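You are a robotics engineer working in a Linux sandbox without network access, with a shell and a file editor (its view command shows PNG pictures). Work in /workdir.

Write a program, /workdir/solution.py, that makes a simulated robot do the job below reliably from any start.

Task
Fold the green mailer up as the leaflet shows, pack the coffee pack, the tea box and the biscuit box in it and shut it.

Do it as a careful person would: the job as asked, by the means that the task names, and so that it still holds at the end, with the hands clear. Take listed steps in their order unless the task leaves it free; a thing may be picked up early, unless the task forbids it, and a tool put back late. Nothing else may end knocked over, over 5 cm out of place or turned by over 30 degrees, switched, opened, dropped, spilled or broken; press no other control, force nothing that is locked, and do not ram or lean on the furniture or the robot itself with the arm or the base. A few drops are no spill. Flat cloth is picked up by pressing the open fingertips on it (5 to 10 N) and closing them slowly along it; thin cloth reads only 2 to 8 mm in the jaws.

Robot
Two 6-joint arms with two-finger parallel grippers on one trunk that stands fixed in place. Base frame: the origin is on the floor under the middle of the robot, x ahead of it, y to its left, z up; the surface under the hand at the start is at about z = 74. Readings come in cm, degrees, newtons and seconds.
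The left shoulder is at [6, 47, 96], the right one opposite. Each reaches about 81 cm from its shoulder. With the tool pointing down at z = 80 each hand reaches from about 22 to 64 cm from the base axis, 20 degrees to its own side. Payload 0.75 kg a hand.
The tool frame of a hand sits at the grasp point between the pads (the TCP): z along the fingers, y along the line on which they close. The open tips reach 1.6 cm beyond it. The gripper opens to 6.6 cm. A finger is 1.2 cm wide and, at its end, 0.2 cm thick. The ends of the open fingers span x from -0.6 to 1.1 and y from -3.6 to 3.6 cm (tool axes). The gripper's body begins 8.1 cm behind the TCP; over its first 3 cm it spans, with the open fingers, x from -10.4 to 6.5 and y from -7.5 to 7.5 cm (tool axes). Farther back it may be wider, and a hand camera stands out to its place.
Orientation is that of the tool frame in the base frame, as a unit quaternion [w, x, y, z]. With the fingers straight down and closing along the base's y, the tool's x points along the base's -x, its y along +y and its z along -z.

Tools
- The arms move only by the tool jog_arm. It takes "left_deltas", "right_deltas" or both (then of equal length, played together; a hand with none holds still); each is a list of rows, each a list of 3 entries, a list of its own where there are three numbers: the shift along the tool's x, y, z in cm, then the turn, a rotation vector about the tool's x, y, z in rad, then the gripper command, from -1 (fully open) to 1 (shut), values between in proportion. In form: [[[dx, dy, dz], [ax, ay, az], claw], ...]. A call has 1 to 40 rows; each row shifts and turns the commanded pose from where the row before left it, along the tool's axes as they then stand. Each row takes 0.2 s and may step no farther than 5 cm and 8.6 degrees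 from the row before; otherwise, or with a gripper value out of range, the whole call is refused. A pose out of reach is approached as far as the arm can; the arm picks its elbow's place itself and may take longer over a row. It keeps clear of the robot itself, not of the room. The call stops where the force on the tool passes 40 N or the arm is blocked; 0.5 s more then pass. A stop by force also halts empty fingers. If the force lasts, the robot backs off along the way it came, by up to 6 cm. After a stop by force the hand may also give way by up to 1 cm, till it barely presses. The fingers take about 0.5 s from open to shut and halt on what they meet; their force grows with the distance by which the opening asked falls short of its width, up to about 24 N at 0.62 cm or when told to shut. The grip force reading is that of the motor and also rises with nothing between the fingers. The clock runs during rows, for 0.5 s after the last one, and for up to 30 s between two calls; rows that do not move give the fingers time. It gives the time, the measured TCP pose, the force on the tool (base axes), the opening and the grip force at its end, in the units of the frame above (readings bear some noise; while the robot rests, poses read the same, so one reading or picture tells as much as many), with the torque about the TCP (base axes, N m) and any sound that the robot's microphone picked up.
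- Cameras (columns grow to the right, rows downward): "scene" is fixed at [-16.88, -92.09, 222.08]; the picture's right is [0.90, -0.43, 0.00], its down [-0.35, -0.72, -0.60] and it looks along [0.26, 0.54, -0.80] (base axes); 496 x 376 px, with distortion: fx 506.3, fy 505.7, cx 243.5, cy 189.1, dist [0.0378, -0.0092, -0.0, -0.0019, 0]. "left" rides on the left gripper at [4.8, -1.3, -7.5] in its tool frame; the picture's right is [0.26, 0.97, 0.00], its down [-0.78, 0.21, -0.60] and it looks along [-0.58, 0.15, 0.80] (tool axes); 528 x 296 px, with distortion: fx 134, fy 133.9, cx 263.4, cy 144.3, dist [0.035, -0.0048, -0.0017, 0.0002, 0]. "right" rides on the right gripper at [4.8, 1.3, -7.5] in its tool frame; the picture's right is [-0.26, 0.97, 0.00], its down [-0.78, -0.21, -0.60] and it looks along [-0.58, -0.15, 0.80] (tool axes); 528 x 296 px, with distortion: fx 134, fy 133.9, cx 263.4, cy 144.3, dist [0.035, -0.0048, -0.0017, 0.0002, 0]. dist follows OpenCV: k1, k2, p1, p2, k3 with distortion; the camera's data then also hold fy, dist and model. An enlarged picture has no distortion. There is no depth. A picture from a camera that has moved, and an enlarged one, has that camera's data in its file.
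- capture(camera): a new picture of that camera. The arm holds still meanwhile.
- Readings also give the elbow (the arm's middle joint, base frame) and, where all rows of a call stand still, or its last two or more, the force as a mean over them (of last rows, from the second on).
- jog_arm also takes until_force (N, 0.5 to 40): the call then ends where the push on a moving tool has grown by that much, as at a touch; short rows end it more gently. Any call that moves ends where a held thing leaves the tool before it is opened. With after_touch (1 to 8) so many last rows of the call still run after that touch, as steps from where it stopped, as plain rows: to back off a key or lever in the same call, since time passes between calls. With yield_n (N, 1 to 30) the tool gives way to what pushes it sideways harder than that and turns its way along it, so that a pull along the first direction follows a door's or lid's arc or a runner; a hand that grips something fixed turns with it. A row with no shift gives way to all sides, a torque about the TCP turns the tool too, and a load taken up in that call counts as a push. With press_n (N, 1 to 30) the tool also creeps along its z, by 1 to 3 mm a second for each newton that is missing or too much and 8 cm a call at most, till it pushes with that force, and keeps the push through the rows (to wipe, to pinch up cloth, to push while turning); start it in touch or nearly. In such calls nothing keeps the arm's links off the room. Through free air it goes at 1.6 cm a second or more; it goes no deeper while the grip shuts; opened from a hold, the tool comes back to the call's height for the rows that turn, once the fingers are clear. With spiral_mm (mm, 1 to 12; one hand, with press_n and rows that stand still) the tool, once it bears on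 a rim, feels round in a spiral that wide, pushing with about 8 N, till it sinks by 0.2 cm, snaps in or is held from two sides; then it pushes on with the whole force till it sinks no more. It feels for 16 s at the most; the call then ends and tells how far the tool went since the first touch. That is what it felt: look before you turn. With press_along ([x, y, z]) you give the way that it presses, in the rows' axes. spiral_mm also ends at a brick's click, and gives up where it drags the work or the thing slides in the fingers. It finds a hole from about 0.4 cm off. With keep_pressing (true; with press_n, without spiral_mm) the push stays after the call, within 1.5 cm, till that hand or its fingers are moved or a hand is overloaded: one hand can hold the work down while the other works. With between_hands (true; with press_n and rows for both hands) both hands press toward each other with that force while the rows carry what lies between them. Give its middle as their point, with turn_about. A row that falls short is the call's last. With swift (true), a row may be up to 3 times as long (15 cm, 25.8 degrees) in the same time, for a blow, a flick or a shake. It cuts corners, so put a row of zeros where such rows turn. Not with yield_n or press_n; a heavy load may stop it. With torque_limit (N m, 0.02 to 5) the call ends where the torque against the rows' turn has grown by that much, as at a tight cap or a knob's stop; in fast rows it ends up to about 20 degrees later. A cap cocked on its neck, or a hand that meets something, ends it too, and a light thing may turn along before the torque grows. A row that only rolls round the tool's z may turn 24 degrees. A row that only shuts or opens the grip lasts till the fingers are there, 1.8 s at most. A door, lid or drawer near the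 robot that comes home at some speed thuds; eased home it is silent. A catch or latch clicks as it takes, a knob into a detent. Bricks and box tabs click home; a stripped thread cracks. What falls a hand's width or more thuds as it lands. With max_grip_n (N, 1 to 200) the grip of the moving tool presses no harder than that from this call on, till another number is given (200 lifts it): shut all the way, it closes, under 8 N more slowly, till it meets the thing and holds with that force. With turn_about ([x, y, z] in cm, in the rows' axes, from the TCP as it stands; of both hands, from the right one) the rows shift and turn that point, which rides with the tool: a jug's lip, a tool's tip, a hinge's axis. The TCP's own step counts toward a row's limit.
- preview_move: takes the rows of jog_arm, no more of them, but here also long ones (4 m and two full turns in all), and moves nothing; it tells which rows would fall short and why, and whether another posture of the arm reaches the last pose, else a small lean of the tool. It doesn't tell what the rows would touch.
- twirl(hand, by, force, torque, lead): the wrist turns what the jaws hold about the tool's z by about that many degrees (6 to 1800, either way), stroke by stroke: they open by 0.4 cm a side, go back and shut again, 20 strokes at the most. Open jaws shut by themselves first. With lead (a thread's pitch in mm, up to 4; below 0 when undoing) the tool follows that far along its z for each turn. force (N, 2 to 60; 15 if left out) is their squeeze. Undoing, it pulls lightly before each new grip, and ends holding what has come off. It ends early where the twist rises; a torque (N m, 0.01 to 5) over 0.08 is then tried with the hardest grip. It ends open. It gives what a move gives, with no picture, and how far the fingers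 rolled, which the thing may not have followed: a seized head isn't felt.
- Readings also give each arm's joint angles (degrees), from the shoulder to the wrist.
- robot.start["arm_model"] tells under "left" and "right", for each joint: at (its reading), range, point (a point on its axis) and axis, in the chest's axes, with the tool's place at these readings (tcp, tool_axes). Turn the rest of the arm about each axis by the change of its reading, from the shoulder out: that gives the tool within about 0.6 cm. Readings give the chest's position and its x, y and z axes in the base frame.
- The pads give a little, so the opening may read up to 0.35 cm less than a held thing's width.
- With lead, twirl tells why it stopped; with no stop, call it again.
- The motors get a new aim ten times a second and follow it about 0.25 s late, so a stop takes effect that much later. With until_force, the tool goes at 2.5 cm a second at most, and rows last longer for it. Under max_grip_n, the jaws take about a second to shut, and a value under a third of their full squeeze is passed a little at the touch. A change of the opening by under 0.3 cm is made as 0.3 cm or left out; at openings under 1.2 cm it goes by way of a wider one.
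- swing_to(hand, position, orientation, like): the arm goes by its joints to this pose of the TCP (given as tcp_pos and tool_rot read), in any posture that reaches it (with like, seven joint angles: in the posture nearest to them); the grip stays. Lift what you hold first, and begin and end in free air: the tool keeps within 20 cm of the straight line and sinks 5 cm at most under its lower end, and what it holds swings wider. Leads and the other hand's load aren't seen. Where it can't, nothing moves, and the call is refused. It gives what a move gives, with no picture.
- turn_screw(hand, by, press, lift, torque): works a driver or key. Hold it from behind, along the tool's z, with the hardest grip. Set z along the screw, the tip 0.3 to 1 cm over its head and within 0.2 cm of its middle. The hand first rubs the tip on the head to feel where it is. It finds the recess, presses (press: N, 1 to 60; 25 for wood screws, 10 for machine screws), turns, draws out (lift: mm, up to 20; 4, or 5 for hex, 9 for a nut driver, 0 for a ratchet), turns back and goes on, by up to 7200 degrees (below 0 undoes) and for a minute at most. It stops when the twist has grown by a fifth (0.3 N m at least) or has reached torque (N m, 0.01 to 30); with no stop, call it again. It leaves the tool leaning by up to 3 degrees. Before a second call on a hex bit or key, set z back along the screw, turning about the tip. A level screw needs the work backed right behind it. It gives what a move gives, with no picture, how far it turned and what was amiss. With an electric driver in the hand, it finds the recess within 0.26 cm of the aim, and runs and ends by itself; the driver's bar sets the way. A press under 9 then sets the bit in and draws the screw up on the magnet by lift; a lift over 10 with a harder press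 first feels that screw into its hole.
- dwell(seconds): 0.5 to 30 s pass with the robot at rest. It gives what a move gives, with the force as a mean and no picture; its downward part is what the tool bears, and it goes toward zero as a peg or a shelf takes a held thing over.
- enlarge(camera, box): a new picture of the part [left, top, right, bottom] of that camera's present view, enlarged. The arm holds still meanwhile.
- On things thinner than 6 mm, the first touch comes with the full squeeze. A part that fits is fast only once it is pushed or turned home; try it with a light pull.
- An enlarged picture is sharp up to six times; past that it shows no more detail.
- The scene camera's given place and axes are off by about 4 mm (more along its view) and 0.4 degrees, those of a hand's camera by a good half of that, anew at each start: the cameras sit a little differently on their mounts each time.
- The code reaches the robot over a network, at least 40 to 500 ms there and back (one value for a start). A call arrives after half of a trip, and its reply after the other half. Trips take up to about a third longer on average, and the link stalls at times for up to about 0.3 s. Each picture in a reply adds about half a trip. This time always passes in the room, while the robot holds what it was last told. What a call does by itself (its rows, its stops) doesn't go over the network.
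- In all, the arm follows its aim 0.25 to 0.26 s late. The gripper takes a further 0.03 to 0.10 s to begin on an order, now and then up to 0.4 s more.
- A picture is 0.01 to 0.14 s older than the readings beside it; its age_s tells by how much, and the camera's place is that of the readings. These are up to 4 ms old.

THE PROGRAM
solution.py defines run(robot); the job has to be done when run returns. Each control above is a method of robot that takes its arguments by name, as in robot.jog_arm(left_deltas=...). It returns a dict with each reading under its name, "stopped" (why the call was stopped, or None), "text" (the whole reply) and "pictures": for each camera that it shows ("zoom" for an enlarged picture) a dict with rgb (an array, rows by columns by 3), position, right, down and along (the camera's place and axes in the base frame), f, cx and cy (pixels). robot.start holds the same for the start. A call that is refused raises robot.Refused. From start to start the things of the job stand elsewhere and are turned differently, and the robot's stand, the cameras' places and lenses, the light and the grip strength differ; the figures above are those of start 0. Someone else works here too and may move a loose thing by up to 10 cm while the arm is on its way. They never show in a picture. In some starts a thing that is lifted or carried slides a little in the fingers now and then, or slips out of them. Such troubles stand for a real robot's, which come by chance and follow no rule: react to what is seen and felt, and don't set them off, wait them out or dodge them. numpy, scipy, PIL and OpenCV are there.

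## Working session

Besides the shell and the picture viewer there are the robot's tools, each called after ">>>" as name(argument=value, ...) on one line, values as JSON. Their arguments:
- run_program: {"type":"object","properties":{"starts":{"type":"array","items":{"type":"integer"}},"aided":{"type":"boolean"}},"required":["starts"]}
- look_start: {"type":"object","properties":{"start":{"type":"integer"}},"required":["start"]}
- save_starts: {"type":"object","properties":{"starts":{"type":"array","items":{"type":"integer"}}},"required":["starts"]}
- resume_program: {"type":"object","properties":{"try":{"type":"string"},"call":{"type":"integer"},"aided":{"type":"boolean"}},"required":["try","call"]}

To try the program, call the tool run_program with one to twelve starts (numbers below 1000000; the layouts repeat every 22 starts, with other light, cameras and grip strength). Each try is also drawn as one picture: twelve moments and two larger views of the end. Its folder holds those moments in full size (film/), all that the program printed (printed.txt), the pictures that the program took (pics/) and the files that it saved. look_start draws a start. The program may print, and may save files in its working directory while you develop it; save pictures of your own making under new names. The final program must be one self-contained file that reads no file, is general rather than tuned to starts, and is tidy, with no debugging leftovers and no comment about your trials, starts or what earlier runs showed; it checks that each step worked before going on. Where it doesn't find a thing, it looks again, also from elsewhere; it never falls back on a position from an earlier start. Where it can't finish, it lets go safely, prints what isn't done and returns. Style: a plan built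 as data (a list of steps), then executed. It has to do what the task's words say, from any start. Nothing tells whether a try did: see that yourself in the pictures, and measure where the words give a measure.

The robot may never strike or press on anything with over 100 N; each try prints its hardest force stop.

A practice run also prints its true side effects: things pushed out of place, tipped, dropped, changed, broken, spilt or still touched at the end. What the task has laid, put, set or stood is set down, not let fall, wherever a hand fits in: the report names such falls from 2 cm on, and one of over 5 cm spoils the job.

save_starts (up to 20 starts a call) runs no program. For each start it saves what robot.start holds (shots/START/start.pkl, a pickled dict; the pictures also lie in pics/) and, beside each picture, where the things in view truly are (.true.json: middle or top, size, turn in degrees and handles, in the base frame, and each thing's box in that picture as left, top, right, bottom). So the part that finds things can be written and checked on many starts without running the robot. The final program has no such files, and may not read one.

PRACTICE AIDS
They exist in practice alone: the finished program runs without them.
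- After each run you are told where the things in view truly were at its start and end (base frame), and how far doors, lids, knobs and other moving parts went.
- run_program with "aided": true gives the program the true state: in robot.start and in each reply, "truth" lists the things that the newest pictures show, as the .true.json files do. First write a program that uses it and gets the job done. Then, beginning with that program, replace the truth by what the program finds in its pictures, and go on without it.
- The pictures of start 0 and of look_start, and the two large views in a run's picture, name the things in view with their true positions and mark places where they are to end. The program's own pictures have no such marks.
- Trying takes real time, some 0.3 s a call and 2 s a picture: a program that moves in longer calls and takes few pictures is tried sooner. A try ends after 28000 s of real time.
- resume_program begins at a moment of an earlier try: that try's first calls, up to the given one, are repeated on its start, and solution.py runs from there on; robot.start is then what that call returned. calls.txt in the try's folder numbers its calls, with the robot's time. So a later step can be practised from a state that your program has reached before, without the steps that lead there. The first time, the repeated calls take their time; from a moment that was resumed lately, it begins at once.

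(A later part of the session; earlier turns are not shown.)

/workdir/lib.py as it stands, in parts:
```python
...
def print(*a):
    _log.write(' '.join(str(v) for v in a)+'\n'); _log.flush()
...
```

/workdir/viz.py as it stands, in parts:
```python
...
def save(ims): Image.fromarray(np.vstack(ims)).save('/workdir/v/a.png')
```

View /workdir/v/m.png

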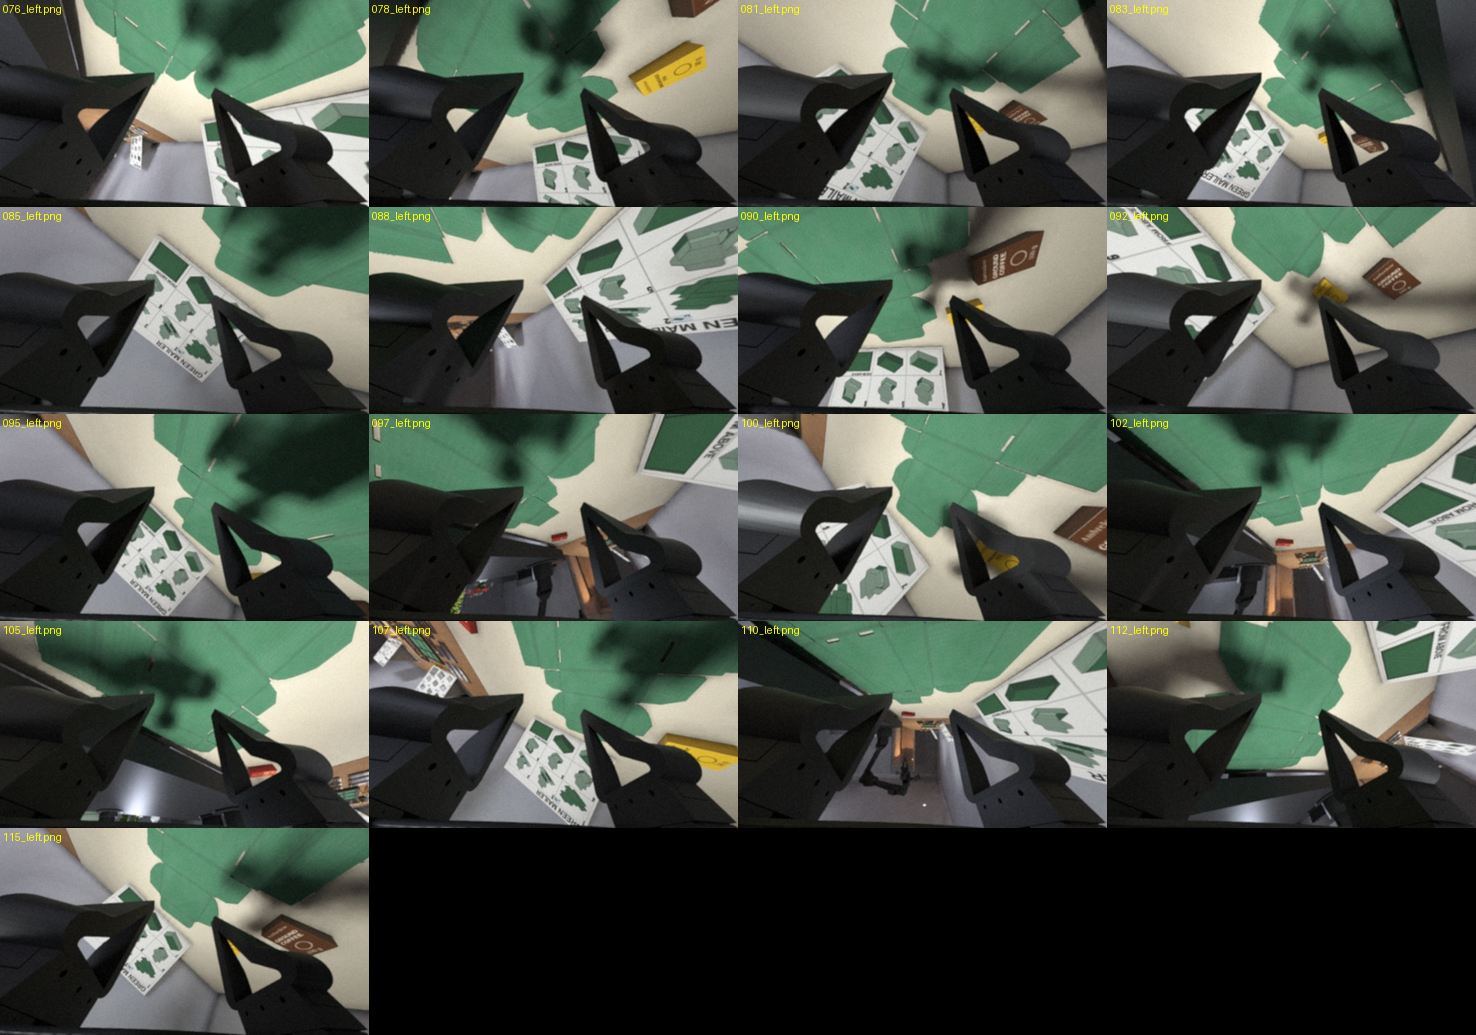

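```bash
cd /workdir && ls && cat lib.py && cat kin.py
```

```text
__pycache__
e.py
geo0.py
kin.py
last.sh
lib.py
mk.sh
model.py
mont.py
pics
rect.py
runs
shots
show.sh
sil.py
solution.py
start0
top.py
v
viz.py
import numpy as np, pickle, cv2
from scipy.spatial.transform import Rotation as Ro
np.set_printoptions(precision=2,suppress=True,linewidth=200)
A=lambda *a: np.array(a if len(a)>1 else a[0],float)
def unit(v): v=np.array(v,float); return v/np.linalg.norm(v)
def R_of(q): return Ro.from_quat([q[1],q[2],q[3],q[0]]).as_matrix()
def rot(axis,deg): return Ro.from_rotvec(unit(axis)*np.radians(deg)).as_matrix()
def frame(z,y=None,x=None):
    z=unit(z)
    if y is not None:
        y=unit(A(y)-z*(A(y)@z)); x=np.cross(y,z)
    else:
        x=unit(A(x)-z*(A(x)@z)); y=np.cross(z,x)
    return np.column_stack([x,y,z])
DOWN=frame([0,0,-1],[0,1,0])
def project(cam,P):
    d=np.asarray(P,float)-cam['position']
    x=d@cam['right'];y=d@cam['down'];z=d@cam['along']
    x=x/z;y=y/z
    if cam.get('dist') is not None:
        k1,k2,p1,p2,k3=cam['dist'];r2=x*x+y*y;s=1+k1*r2+k2*r2*r2+k3*r2**3
        x,y=x*s+2*p1*x*y+p2*(r2+2*x*x),y*s+p1*(r2+2*y*y)+2*p2*x*y
    return np.stack([cam['f']*x+cam['cx'],cam.get('fy',cam['f'])*y+cam['cy']],-1)
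_log=open('log.txt','w')
def print(*a):
    _log.write(' '.join(str(v) for v in a)+'\n'); _log.flush()
class X:
    def __init__(s,robot):
        s.robot=robot; s.r=robot.start; s.cmd={}; s.g={}; s.truth={}; s.rec=[]
        for h in ('left','right'):
            s.cmd[h]=s.pose(h); s.g[h]=-1.0
        s.scene=robot.start['pictures'].get('scene')
        s.note(robot.start)
    def note(s,r):
        if 'left_tcp_pos' in r: s.r=r
        s.seen=[]
        for t in r.get('truth') or []:
            s.truth[t['name']]=t; s.seen.append(t['name'])
    def pose(s,h): return A(s.r[h+'_tcp_pos']),R_of(s.r[h+'_tool_rot'])
    def rows(s,h,path):
        p,R=s.cmd[h]; out=[]
        for q,Q,g in path:
            out.append([(R.T@(q-p)).tolist(),Ro.from_matrix(R.T@Q).as_rotvec().tolist(),float(g)]); p,R=q,Q
        return out
    def go(s,left=None,right=None,step=3.0,ang=7.0,hold=0,**kw):
        """each hand: list of (p,R[,g]) waypoints, equal count"""
        W={h:w for h,w in (('left',left),('right',right)) if w is not None}
        W={h:([w] if isinstance(w,tuple) else w) for h,w in W.items()}
        n=max(len(w) for w in W.values())
        paths={h:[] for h in W}; cur={h:(*s.cmd[h],s.g[h]) for h in W}
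        start=cur
        for i in range(n):
            tg={}
            for h,w in W.items():
                t=w[min(i,len(w)-1)]
                tg[h]=(A(t[0]),t[1],t[2] if len(t)>2 else cur[h][2])
            k=1
            for h in W:
                k=max(k,np.linalg.norm(tg[h][0]-cur[h][0])/step,np.degrees(Ro.from_matrix(cur[h][1].T@tg[h][1]).magnitude())/ang)
            k=int(np.ceil(k-1e-6))
            for h in W:
                rv=Ro.from_matrix(cur[h][1].T@tg[h][1]).as_rotvec()
                for j in range(1,k+1):
                    paths[h].append((cur[h][0]+(tg[h][0]-cur[h][0])*j/k,cur[h][1]@Ro.from_rotvec(rv*j/k).as_matrix(),tg[h][2]))
            cur=tg
        for h in W: paths[h]+= [paths[h][-1]]*hold
        N=len(next(iter(paths.values())))
        for h in W:
            j=s.r[h+'_joint angles']; prev=A(j[0],j[1],*j[3:])
            for i,(p,R,g) in enumerate(paths[h]):
                k=ik(h,p,R,prev)
                if k is None or (k[0]<LO).any() or (k[0]>HI).any() or np.abs(k[0]-prev).max()>40:
                    raise Exception(f'IK {h} row {i}/{N} {p} {k and k[0]} prev {prev}')
                prev=k[0]
        for a in range(0,N,40):
            r=s.robot.jog_arm(**{h+'_deltas':s.rows(h,paths[h][a:a+40]) for h in W},**kw)
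            s.note(r)
            for h in W:
                t=paths[h][a:a+40][-1]; s.cmd[h]=t[:2]; s.g[h]=t[2]
            if r['stopped']:
                print('STOPPED',r['stopped'])
                for h in s.cmd:
                    m=s.pose(h)
                    if h in W and "row's line" in r['stopped']:
                        k=int(r['stopped'].split('row ')[1].split()[0].strip(':'))+a
                        p0=(paths[h][k-2] if k>1 else start[h])[0]; p1,R1,_=paths[h][k-1]
                        if np.linalg.norm(p1-p0)>1e-6:
                            d=unit(p1-p0); m=(p0+d*((m[0]-p0)@d),R1)
                    s.cmd[h]=m
                break
        s.rec.append(({k:v for k,v in r.items() if k not in('pictures','text','truth')},dict(s.cmd),list(W))); pickle.dump(s.rec,open('rec.pkl','wb'))
        extra=[l for l in r['text'].split('\n') if not l.startswith(('time:','left_','right_','chest','stop')) and 'joints allow' not in l]
        if extra: print('  TEXT',extra)
        return r
    def show(s,tag='',hs=('left','right')):
        o=f"{tag} t={s.r['time']}"
        for h in hs:
            p,R=s.pose(h)
            o+=f" | {h[0]} p={p} err={p-s.cmd[h][0]} rerr={np.degrees(Ro.from_matrix(R@s.cmd[h][1].T).as_rotvec()).round(1)} F={s.r[h+'_ft_force']} w={s.r[h+'_grip_width']}"
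        print(o)
    def st(s,B,h,off,tag=''):
        p,R=s.pose(h); c,C=s.cmd[h]
        print(f"{tag} #{s.r['time']} {h[0]} tip={B.inv(p+R@off)} cmd={B.inv(c+C@off)} F={(B.R.T@A(s.r[h+'_ft_force'])).round(0)} w={s.r[h+'_grip_width']}")
    def angles(s):
        o=''
        for n in s.seen:
            t=s.truth[n]
            if 'now' in t: o+=f" {''.join(w[0] for w in n.split()[2:]).upper() if n!='green mailer lid' else 'LID'}={t['now']:.0f}"
            elif n=='green mailer': o=f" M={t['centre']} yaw={t['yaw']} tilt={t['tilt']}"+o
        print('   ',o)
    def cap(s,c='scene'):
        r=s.robot.capture(camera=c); s.note(r)
        if c=='scene': s.scene=r['pictures'][c]
        return r['pictures'][c]
    def zoom(s,P,rad):
        c=s.scene; q=project(c,P); d=(A(P)-c['position'])@c['along']; w=rad*c['f']/d
        H,Wd=c['rgb'].shape[:2]
        b=[max(0,q[0]-w*1.32),max(0,q[1]-w),min(Wd,q[0]+w*1.32),min(H,q[1]+w)]
        r=s.robot.enlarge(camera='scene',box=[int(v) for v in b]); s.note(r)
        return r['pictures']['zoom']

TIP=A(0.2,0,1.6)
class Box:
    def __init__(s,c,yaw):
        s.c=A(c[0],c[1],74.0); s.R=rot([0,0,1],yaw+90)
    def p(s,*a): return s.c+s.R@A(*a)
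    def inv(s,p): return s.R.T@(p-s.c)
    def tip(s,t,R,g=1,off=TIP):
        R=s.R@R
        return (s.p(t)-R@off,R,g)
def tilt(az,deg,spin=0):
    """tool leaning by deg, body toward azimuth az (box frame); spin 0: camera block (-x) on the upper side"""
    d=A(np.cos(np.radians(az)),np.sin(np.radians(az)),0)
    z=-(d*np.sin(np.radians(deg))+A(0,0,np.cos(np.radians(deg))))
    return frame(z,x=d)@rot([0,0,1],spin)
def box_of(x):
    t=x.truth['green mailer']; return Box(t['centre'],t['yaw'])
SIDE={'left':1,'right':-1}
MIR=np.diag([1.,-1,1])
R00=np.array([[0,0,1.],[0,1,0],[-1,0,0]])
def ik(h,p,R,prev=None):
    """joint readings q1,q2,q4,q5,q6,q7 (deg), elbow, wrist; None when out of reach"""
    if h=='left': p=MIR@p; R=MIR@R@MIR
    S=A(6,-47,96); W=p-20*R[:,2]; d=W-S
    psi=np.arctan2(d[1],d[0]); r=np.hypot(d[0],d[1]); L=np.hypot(r,d[2])
    l1,l2=30.59,30.0
    if L>l1+l2-0.01: return None
    a1=np.arccos((l1*l1+L*L-l2*l2)/(2*l1*L)); el=np.arctan2(d[2],r)+a1
    E=S+l1*A(np.cos(el)*np.cos(psi),np.cos(el)*np.sin(psi),np.sin(el))
    f=(W-E)/l2; beta=np.arctan2(-f[2],f[0]*np.cos(psi)+f[1]*np.sin(psi))
    q2=90-np.degrees(el)-11.31; q4=np.degrees(beta)+90-q2
    M=Ro.from_euler('ZY',[psi,beta]).as_matrix().T@R@R00.T
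    e=Ro.from_matrix(M).as_euler('XYX',degrees=True)
    sols=[e,A((e[0]+360)%360-180,-e[1],(e[2]+360)%360-180)]
    if prev is None: e=min(sols,key=lambda s:abs(s[0]))
    else:
        sols=[s+360*np.round((prev[3:]-s)/360) for s in sols]
        e=min(sols,key=lambda s:np.abs(s-prev[3:]).sum())
    if h=='left': E=MIR@E; W=MIR@W
    return A(np.degrees(psi),q2,q4,*e),E,W
LO=A(-175,-104,2,-175,-105,-175);HI=A(175,70,178,175,126,175)
```

```bash
cd /workdir && cat model.py viz.py mk.sh show.sh last.sh e.py
```

```text
def _half(pts): return pts+[(u,-v) for u,v in pts[::-1]]
def _panels():
    P={}
    P['floor']=(None,None,None,_half([(-6.15,10.3),(6.15,10.3)]))
    notch=[(-12.45+1.07*np.cos(a),1.07*np.sin(a)) for a in np.radians([15,45,70,90])]
    P['FW']=('floor',(-6.15,0),(0,1),_half(notch+[(-12.45,10.02),(-6.15,10.02)]))
    P['BW']=('floor',(6.15,0),(0,-1),_half([(6.15,10.02),(12.45,10.02)]))
    P['LID']=('BW',(12.45,0),(0,-1),_half([(12.45,9.25),(24.42,9.25)]))
    arc=[(27.75+2.3*np.sin(a),6.45+2.3*np.cos(a)) for a in np.radians([0,22,45,68,90])]
    P['TF']=('LID',(24.42,0),(0,-1),_half([(24.42,8.75)]+arc))
    ear=[(6.45,10.02),(6.47,15.33),(6.87,15.7),(10.65,15.7),(11.95,13.2),(12.13,10.02)]
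    wing=[(12.65,9.25),(12.82,10.08),(13.25,10.92),(14.02,11.92),(14.8,12.58),(16.12,13.58),(17.7,14.55),(21.87,14.55),(23.72,9.25)]
    for n,s in (('L',1),('R',-1)):
        m=lambda pts,f=1:[(f*u,s*v) for u,v in pts]
        P[n+'FE']=('FW',(0,s*10.0),(s,0),m(ear,-1))
        P[n+'BE']=('BW',(0,s*10.0),(s,0),m(ear))
        P[n+'LW']=('LID',(0,s*9.18),(s,0),m(wing))
        P[n+'OW']=('floor',(0,s*10.32),(s,0),m([(-6.28,10.3),(-6.28,16.65),(6.28,16.65),(6.28,10.3)]))
        P[n+'WT']=(n+'OW',(0,s*16.62),(s,0),m([(-5.85,16.65),(-5.83,17.32),(5.83,17.32),(5.85,16.65)]))
        P[n+'IW']=(n+'WT',(0,s*17.32),(s,0),m([(-5.83,17.32),(-5.58,23.42),(5.58,23.42),(5.83,17.32)]))
    return P
PANELS=_panels()
def panel_frames(ang):
    """name -> (R,t): flat coordinates (u,v,w; w=0.15 is mid-thickness) to box frame"""
    T={}
    for n,(par,piv,ax,poly) in PANELS.items():
        if par is None: T[n]=(np.eye(3),np.zeros(3)); continue
        R=rot([*ax,0],ang.get(n,0.0)); c=A(*piv,0.15); Rp,tp=T[par]
        T[n]=(Rp@R,Rp@(c-R@c)+tp)
    return T
exec(open('/workdir/lib.py').read().replace("_log=open('log.txt','w')","import sys;_log=sys.stdout")+open('/workdir/kin.py').read()+open('/workdir/model.py').read())
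from scipy.spatial import ConvexHull,cKDTree
from PIL import Image
import itertools
def boxpts(x,y,z): return np.array(list(itertools.product(x,y,z)),float)
def hand_parts(h,g):
    w=3.3*(1-g)/2; P={}
    for s in (1,-1):
        f=np.vstack([boxpts((-0.4,0.8),(w,w+0.2),(1.6,)),boxpts((-2.3,1.6),(w+0.1,w+2.55),(-3.5,)),boxpts((-2.9,2.6),(w+0.1,w+2.6),(-5,)),boxpts((-2,2),(w+.1,w+2.3),(-8.1,))])
        f[:,1]*=s; P['fing+' if s>0 else 'fing-']=f
    P['rail']=np.vstack([boxpts((-1.8,1.8),(-7.5,7.5),(-8.1,-10.3)),boxpts((-3.6,3.3),(-3,3),(-8.6,-10.3))])
    c=-1.3*SIDE[h]
    P['cam']=boxpts((3,6.5),(c-1.2,c+1.2),(-7.3,-9.7))
    P['body']=boxpts((-3.6,2.2),(-2.5,2.5),(-10.3,-13.5))
    P['d405']=np.vstack([boxpts((-10.4,),(-2.2,2.2),(-8.4,)),boxpts((-11.4,),(-2.2,2.2),(-10.6,)),boxpts((-6.5,),(-2.2,2.2),(-10.3,-13)),boxpts((-3.6,),(-1.5,1.5),(-11.5,-13.2))])
    P['wrist']=boxpts((-2.6,2.6),(-2.6,2.6),(-13.5,-22))
    return P
def surf(pts,d=0.4):
    H=ConvexHull(pts); o=[]
    for t in H.simplices:
        a,b,c=pts[t]; n=int(max(np.linalg.norm(a-b),np.linalg.norm(a-c),np.linalg.norm(b-c))/d)+1
        i,j=np.meshgrid(range(n+1),range(n+1)); m=i+j<=n
        o.append(a+np.outer(i[m]/n,b-a)+np.outer(j[m]/n,c-a))
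    o=np.vstack(o); _,k=np.unique(np.round(o/(d*0.6)),axis=0,return_index=True); return o[k]
_c={}
def hand_cloud(h,p,R,g):
    key=(h,round(g,2))
    if key not in _c: _c[key]={n:surf(v,0.25 if n.startswith('f') else 0.45) for n,v in hand_parts(h,g).items()}
    C={n:p+v@R.T for n,v in _c[key].items()}
    k=ik(h,p,R)
    if k is not None:
        q,E,W=k; d=unit(W-E); F=frame(d,x=[0,0,1])
        if 'fa' not in _c: _c['fa']=surf(np.vstack([boxpts((-3,3),(-3.2,3.2),(-11,2)),boxpts((-1.8,1.8),(-1.8,1.8),(-30,))]),0.8)
        C['forearm']=W+_c['fa']@F.T
    return C,k
_pp={}
def panel_cloud(B,ang):
    T=panel_frames(ang); C={}
    for n,(par,piv,ax,poly) in PANELS.items():
        if n not in _pp:
            po=np.array(poly,np.float32); lo=po.min(0); hi=po.max(0)
            g=[(u,v,0.15) for u in np.linspace(lo[0],hi[0],int((hi[0]-lo[0])/.25)+2) for v in np.linspace(lo[1],hi[1],int((hi[1]-lo[1])/.25)+2) if cv2.pointPolygonTest(po,(float(u),float(v)),True)>-0.02]
            _pp[n]=np.array(g)
        R,t=T[n]; C[n]=(_pp[n]@R.T+t)@B.R.T+B.c
    return C
def check(B,ang,left=None,right=None,lim=1.5,tag='',out=True):
    PC=panel_cloud(B,ang); trees={n:cKDTree(v) for n,v in PC.items()}
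    H={}; msg=[]
    for h,t in (('left',left),('right',right)):
        if t is None: continue
        C,k=hand_cloud(h,*t); H[h]=C
        msg.append(f"{h[0]}:q={k[0].round(0) if k else 'UNREACH'}")
        for n,c in C.items():
            if c[:,2].min()-74<lim and not n.startswith('f'): msg.append(f"{h[0]}.{n}-table {c[:,2].min()-74:.1f}")
            d=np.linalg.norm(np.maximum(0,np.stack([c[:,0]-17.2,c[:,2]-84.2],1)),axis=1).min()
            if d<lim: msg.append(f"{h[0]}.{n}-PLATE {d:.1f}")
            d=((62+ (c[:,2]-74)*0.68-c[:,0])*0.83).min()
            if d<lim+1: msg.append(f"{h[0]}.{n}-LEAFLET {d:.1f}")
            for m,tr in trees.items():
                d=tr.query(c,distance_upper_bound=lim+0.2)[0].min()-0.15
                if d<lim: msg.append(f"{h[0]}.{n}-{m} {d:.1f}")
    if len(H)==2:
        best=(99,)
        for n,c in H['left'].items():
            tr=cKDTree(c)
            for m,e in H['right'].items():
                d=tr.query(e[::2],distance_upper_bound=12)[0].min()
                if d<best[0]: best=(round(d,1),n,m)
        msg.append(f"HH {best}")
    if out: print(tag,'; '.join(msg))
    return PC,H
def draw(B,ang,left=None,right=None,views=((-90,0),(0,0),(180,90)),S=9,cen=None,size=(520,400),tag=''):
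    PC,H=check(B,ang,left,right,out=False)
    pts=[];col=[]
    rs=np.random.RandomState(1)
    for n,c in PC.items(): pts.append(c); col.append(np.tile(A(40,140,70)+rs.uniform(-35,60,3),(len(c),1)))
    for h,C in H.items():
        for n,c in C.items(): pts.append(c); col.append(np.tile((A(200,70,70) if h=='right' else A(70,90,210))+rs.uniform(-45,45),(len(c),1)))
    pl=np.array([(17,y,z) for y in np.arange(-40,40,.5) for z in np.arange(79,84.1,.5)]); pts.append(pl); col.append(np.tile(A(90,90,90),(len(pl),1)))
    pts=np.vstack(pts);col=np.vstack(col).clip(0,255); ims=[]
    cen=B.p(0,0,9) if cen is None else cen
    for az,el in views:
        d=A(np.cos(np.radians(az))*np.cos(np.radians(el)),np.sin(np.radians(az))*np.cos(np.radians(el)),np.sin(np.radians(el)))
        r=A(-np.sin(np.radians(az)),np.cos(np.radians(az)),0); u=np.cross(d,r)
        q=pts-cen; x=(q@r*S+size[0]/2).astype(int); y=(size[1]/2-q@u*S).astype(int); z=q@d; o=np.argsort(z)
        im=np.full((size[1],size[0],3),255,np.uint8); dep=np.full(im.shape[:2],-99.)
        for dx in range(3):
            for dy in range(3):
                xx=x[o]+dx-1;yy=y[o]+dy-1;m=(xx>=0)&(xx<size[0])&(yy>=0)&(yy<size[1])
                zz=z[o][m]; k=zz>dep[yy[m],xx[m]]
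                im[yy[m][k],xx[m][k]]=col[o][m][k]; dep[yy[m][k],xx[m][k]]=zz[k]
        cv2.putText(im,f'{tag} az{az} el{el}',(3,12),0,0.4,(0,0,0)); ims.append(im)
    return np.hstack(ims)
def save(ims): Image.fromarray(np.vstack(ims)).save('/workdir/v/a.png')
#!/bin/bash
cd /workdir; cat "$@" > solution.py; python3 -m py_compile solution.py
#!/bin/bash
# usage: show.sh cols scale lastN
cd $(/workdir/last.sh); pwd; cut -c1-200 log.txt; tail -5 printed.txt | cut -c1-300; cd pics; python3 /workdir/mont.py ${1:-3} ${2:-1} $(ls *.png | grep -v ^000 | tail -n ${3:-9})
#!/bin/bash
ls -d /workdir/runs/* | tail -1
def run(robot):
    x=X(robot)
    x.go(left=([25,42,108],DOWN),right=([25,-42,108],DOWN,1))
    x.cap(); x.angles()
    B=box_of(x)
    rs=np.random.RandomState(0)
    # free moves with pictures for calibration
    S=[]
    for h,sg in (('right',-1),('left',1)):
        n=0
        while n<22:
            R=tilt(sg*rs.uniform(70,150),rs.uniform(0,50),0)@rot([0,0,1],rs.uniform(-130,130))
            p=A(rs.uniform(30,50),sg*rs.uniform(-3,22),rs.uniform(82,95))
            k=ik(h,p,R)
            if k is None or k[0][4]<25 or abs(k[0][5])>160 or k[0][2]<25: continue
            try: x.go(**{h:(p,R,-1)},hold=2)
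            except Exception as e: print(e); continue
            c=x.cap(h); S.append((h,c,{k:v for k,v in x.r.items() if k not in('pictures','text','truth')})); n+=1
        x.go(**{h:([30,sg*30,100],DOWN,1)}); x.go(**{h:([25,sg*42,108],DOWN,1)})
    pickle.dump((S,x.truth),open('cal.pkl','wb'))
    # drag with both hands
    RL=tilt(110,25);RR=tilt(-110,25)
    x.go(left=[B.tip([0,13,12],RL),B.tip([0,13,2],RL)],right=[B.tip([0,-13,12],RR),B.tip([0,-13,2],RR)])
    for z in (0,-0.5,-0.9):
        x.go(left=B.tip([0,13,z],RL),right=B.tip([0,-13,z],RR),hold=2); x.st(B,'left',TIP); x.st(B,'right',TIP)
    for f in (0.25,0.5,0.75,1):
        C=Box(A(28.8,5.4)*(1-f)+A(30,0)*f,-80-10*f)
        x.go(left=C.tip([0,13,z],RL),right=C.tip([0,-13,z],RR),step=0.5,hold=1); x.st(C,'left',TIP); x.st(C,'right',TIP)
    x.go(left=C.tip([0,13,4],RL),right=C.tip([0,-13,4],RR),step=1,hold=1)
    x.cap(); x.angles()
```

View /workdir/start0/pics/000_scene.png

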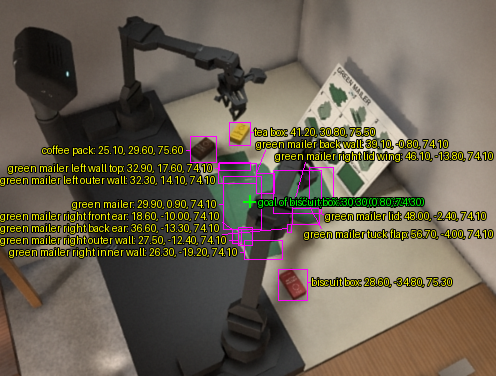

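```bash
cd /workdir && cat mont.py && python3 -c "
import pickle,numpy as np
from PIL import Image
S,T=pickle.load(open('runs/011_start5/cal.pkl','rb'))
print(len(S),S[0][1].keys(),S[0][2].keys())
print({k:v for k,v in S[0][1].items() if k!='rgb'})
for k,v in T.items(): print(v)
ims=[S[i][1]['rgb'] for i in (0,1,2,3,22,23,24,25,26)]
Image.fromarray(np.vstack([np.hstack(ims[i:i+3]) for i in (0,3,6)])).save('v/m.png')
" | cut -c1-330
```

```text
import sys
from PIL import Image, ImageDraw
def mont(files,cols,out,scale=1.0):
    ims=[Image.open(f).convert('RGB') for f in files]
    w=max(i.size[0] for i in ims);h=max(i.size[1] for i in ims)
    w=int(w*scale);h=int(h*scale)
    rows=(len(ims)+cols-1)//cols
    W=Image.new('RGB',(w*cols,h*rows))
    for k,(i,f) in enumerate(zip(ims,files)):
        i=i.resize((int(i.size[0]*scale),int(i.size[1]*scale)),Image.LANCZOS)
        ImageDraw.Draw(i).text((3,3),f.split('/')[-1],fill=(255,255,0))
        W.paste(i,(w*(k%cols),h*(k//cols)))
    W.save(out)
if __name__=='__main__':
    mont(sys.argv[3:],int(sys.argv[1]),'/workdir/v/m.png',float(sys.argv[2]))
44 dict_keys(['position', 'right', 'down', 'along', 'f', 'cx', 'cy', 'fy', 'dist', 'model', 'age_s', 'rgb']) dict_keys(['stopped', 'time', 'left_tcp_pos', 'left_tool_rot', 'left_ft_force', 'left_mean force', 'left_torque', 'left_grip_width', 'left_gripper_force', 'left_joint angles', 'left_elbow', 'right_tcp_pos', 'right_tool_ro
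{'position': array([ 34.53, -13.31,  94.68]), 'right': array([-0.4651,  0.7938,  0.3918]), 'down': array([ 0.5456, -0.0916,  0.8331]), 'along': array([ 0.6972,  0.6011, -0.3905]), 'f': 134.0, 'cx': 263.4, 'cy': 144.3, 'fy': 133.9, 'dist': array([ 0.035 , -0.0048, -0.0017,  0.0002,  0.    ]), 'model': 'radial', 'age_s': 0.091}
{'name': 'green mailer', 'centre': [28.8, 5.4, 74.1], 'size': [20.6, 12.3, 0.3], 'yaw': -80.0, 'tilt': 0, 'foot_top_z': [74.0, 74.3]}
{'name': 'coffee pack', 'centre': [33.4, 35.1, 75.6], 'size': [5.2, 8.8, 3.2], 'yaw': -163.0, 'tilt': 0, 'foot_top_z': [74.0, 77.2]}
{'name': 'green mailer inside', 'top': [29.2, 5.5, 74.3], 'size': [16.2, 9.6], 'yaw': -80.0}
{'name': 'tea box', 'centre': [45.6, 30.5, 75.5], 'size': [5.0, 8.5, 3.0], 'yaw': -164.0, 'tilt': 0, 'foot_top_z': [74.0, 77.0]}
{'name': 'biscuit box', 'centre': [27.5, -37.1, 75.3], 'size': [4.8, 9.0, 2.6], 'yaw': -123.0, 'tilt': 0, 'foot_top_z': [74.0, 76.6]}
{'name': 'green mailer right outer wall', 'centre': [31.1, -7.9, 74.1], 'moves': 'turns', 'axis': [-0.99, -0.17, 0.0], 'pivot': [30.6, -4.8, 74.1], 'now': 0.0, 'shut_open': [90.0, 0.0]}
{'name': 'green mailer right back ear', 'centre': [40.0, -5.6, 74.1], 'handles': [[40.0, -7.8, 74.1]], 'moves': 'turns', 'axis': [-0.99, -0.17, 0.0], 'pivot': [39.8, -2.8, 74.1], 'now': 0.0, 'shut_open': [90.0, 0.0]}
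{'name': 'green mailer right wall top', 'centre': [31.7, -11.3, 74.1], 'moves': 'turns', 'axis': [-0.99, -0.17, 0.0], 'pivot': [31.7, -11.0, 74.1], 'now': 0.0, 'shut_open': [90.0, 0.0]}
{'name': 'green mailer right inner wall', 'centre': [32.3, -14.7, 74.1], 'handles': [[32.7, -17.0, 74.1]], 'moves': 'turns', 'axis': [-0.99, -0.17, 0.0], 'pivot': [31.8, -11.6, 74.1], 'now': 0.0, 'shut_open': [90.0, 0.0]}
{'name': 'green mailer right front ear', 'centre': [22.0, -8.7, 74.1], 'handles': [[22.7, -10.8, 74.1]], 'moves': 'turns', 'axis': [-0.99, -0.17, 0.0], 'pivot': [21.3, -6.0, 74.1], 'now': -0.0, 'shut_open': [90.0, 0.0]}
{'name': 'green mailer back wall', 'centre': [38.0, 7.0, 74.1], 'moves': 'turns', 'axis': [0.17, -0.99, 0.0], 'pivot': [34.9, 6.5, 74.1], 'now': -0.0, 'shut_open': [90.0, 0.0]}
{'name': 'green mailer right lid wing', 'centre': [49.1, -2.8, 74.1], 'handles': [[50.7, -4.8, 74.1]], 'moves': 'turns', 'axis': [-0.99, -0.17, 0.0], 'pivot': [48.4, -0.5, 74.1], 'now': 0.0, 'shut_open': [90.0, 0.0]}
{'name': 'green mailer front wall', 'centre': [19.7, 3.9, 74.1], 'moves': 'turns', 'axis': [-0.17, 0.99, 0.0], 'pivot': [22.8, 4.4, 74.1], 'now': 0.0, 'shut_open': [90.0, 0.0]}
{'name': 'green mailer left back ear', 'centre': [35.7, 19.5, 74.1], 'handles': [[35.0, 21.6, 74.1]], 'moves': 'turns', 'axis': [0.99, 0.17, 0.0], 'pivot': [36.4, 16.9, 74.1], 'now': 0.0, 'shut_open': [90.0, 0.0]}
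{'name': 'green mailer lid', 'centre': [47.0, 8.5, 74.1], 'moves': 'turns', 'axis': [0.17, -0.99, 0.0], 'pivot': [41.1, 7.5, 74.1], 'now': -0.0, 'shut_open': [90.0, 0.0]}
{'name': 'green mailer left inner wall', 'centre': [25.4, 25.5, 74.1], 'handles': [[25.0, 27.8, 74.1]], 'moves': 'turns', 'axis': [0.99, 0.17, 0.0], 'pivot': [25.9, 22.5, 74.1], 'now': 0.0, 'shut_open': [90.0, 0.0]}
{'name': 'green mailer left wall top', 'centre': [26.0, 22.2, 74.1], 'moves': 'turns', 'axis': [0.99, 0.17, 0.0], 'pivot': [26.0, 21.8, 74.1], 'now': 0.0, 'shut_open': [90.0, 0.0]}
{'name': 'green mailer left outer wall', 'centre': [26.5, 18.7, 74.1], 'moves': 'turns', 'axis': [0.99, 0.17, 0.0], 'pivot': [27.1, 15.6, 74.1], 'now': 0.0, 'shut_open': [90.0, 0.0]}
{'name': 'green mailer left front ear', 'centre': [17.6, 16.4, 74.1], 'handles': [[17.7, 18.7, 74.1]], 'moves': 'turns', 'axis': [0.99, 0.17, 0.0], 'pivot': [17.9, 13.7, 74.1], 'now': -0.0, 'shut_open': [90.0, 0.0]}
{'name': 'green mailer left lid wing', 'centre': [45.2, 19.9, 74.1], 'handles': [[46.0, 22.4, 74.1]], 'moves': 'turns', 'axis': [0.99, 0.17, 0.0], 'pivot': [45.3, 17.6, 74.1], 'now': 0.0, 'shut_open': [90.0, 0.0]}
{'name': 'green mailer tuck flap', 'centre': [55.7, 10.0, 74.1], 'handles': [[57.6, 10.4, 74.1]], 'moves': 'turns', 'axis': [0.17, -0.99, 0.0], 'pivot': [52.9, 9.6, 74.1], 'now': -0.0, 'shut_open': [90.0, 0.0]}
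{'name': 'leaflet', 'centre': [73.0, 3.5, 87.3], 'size': [42.0, 19.3, 26.5], 'yaw': -91.0, 'tilt': 0, 'foot_top_z': [74.0, 100.5]}
```

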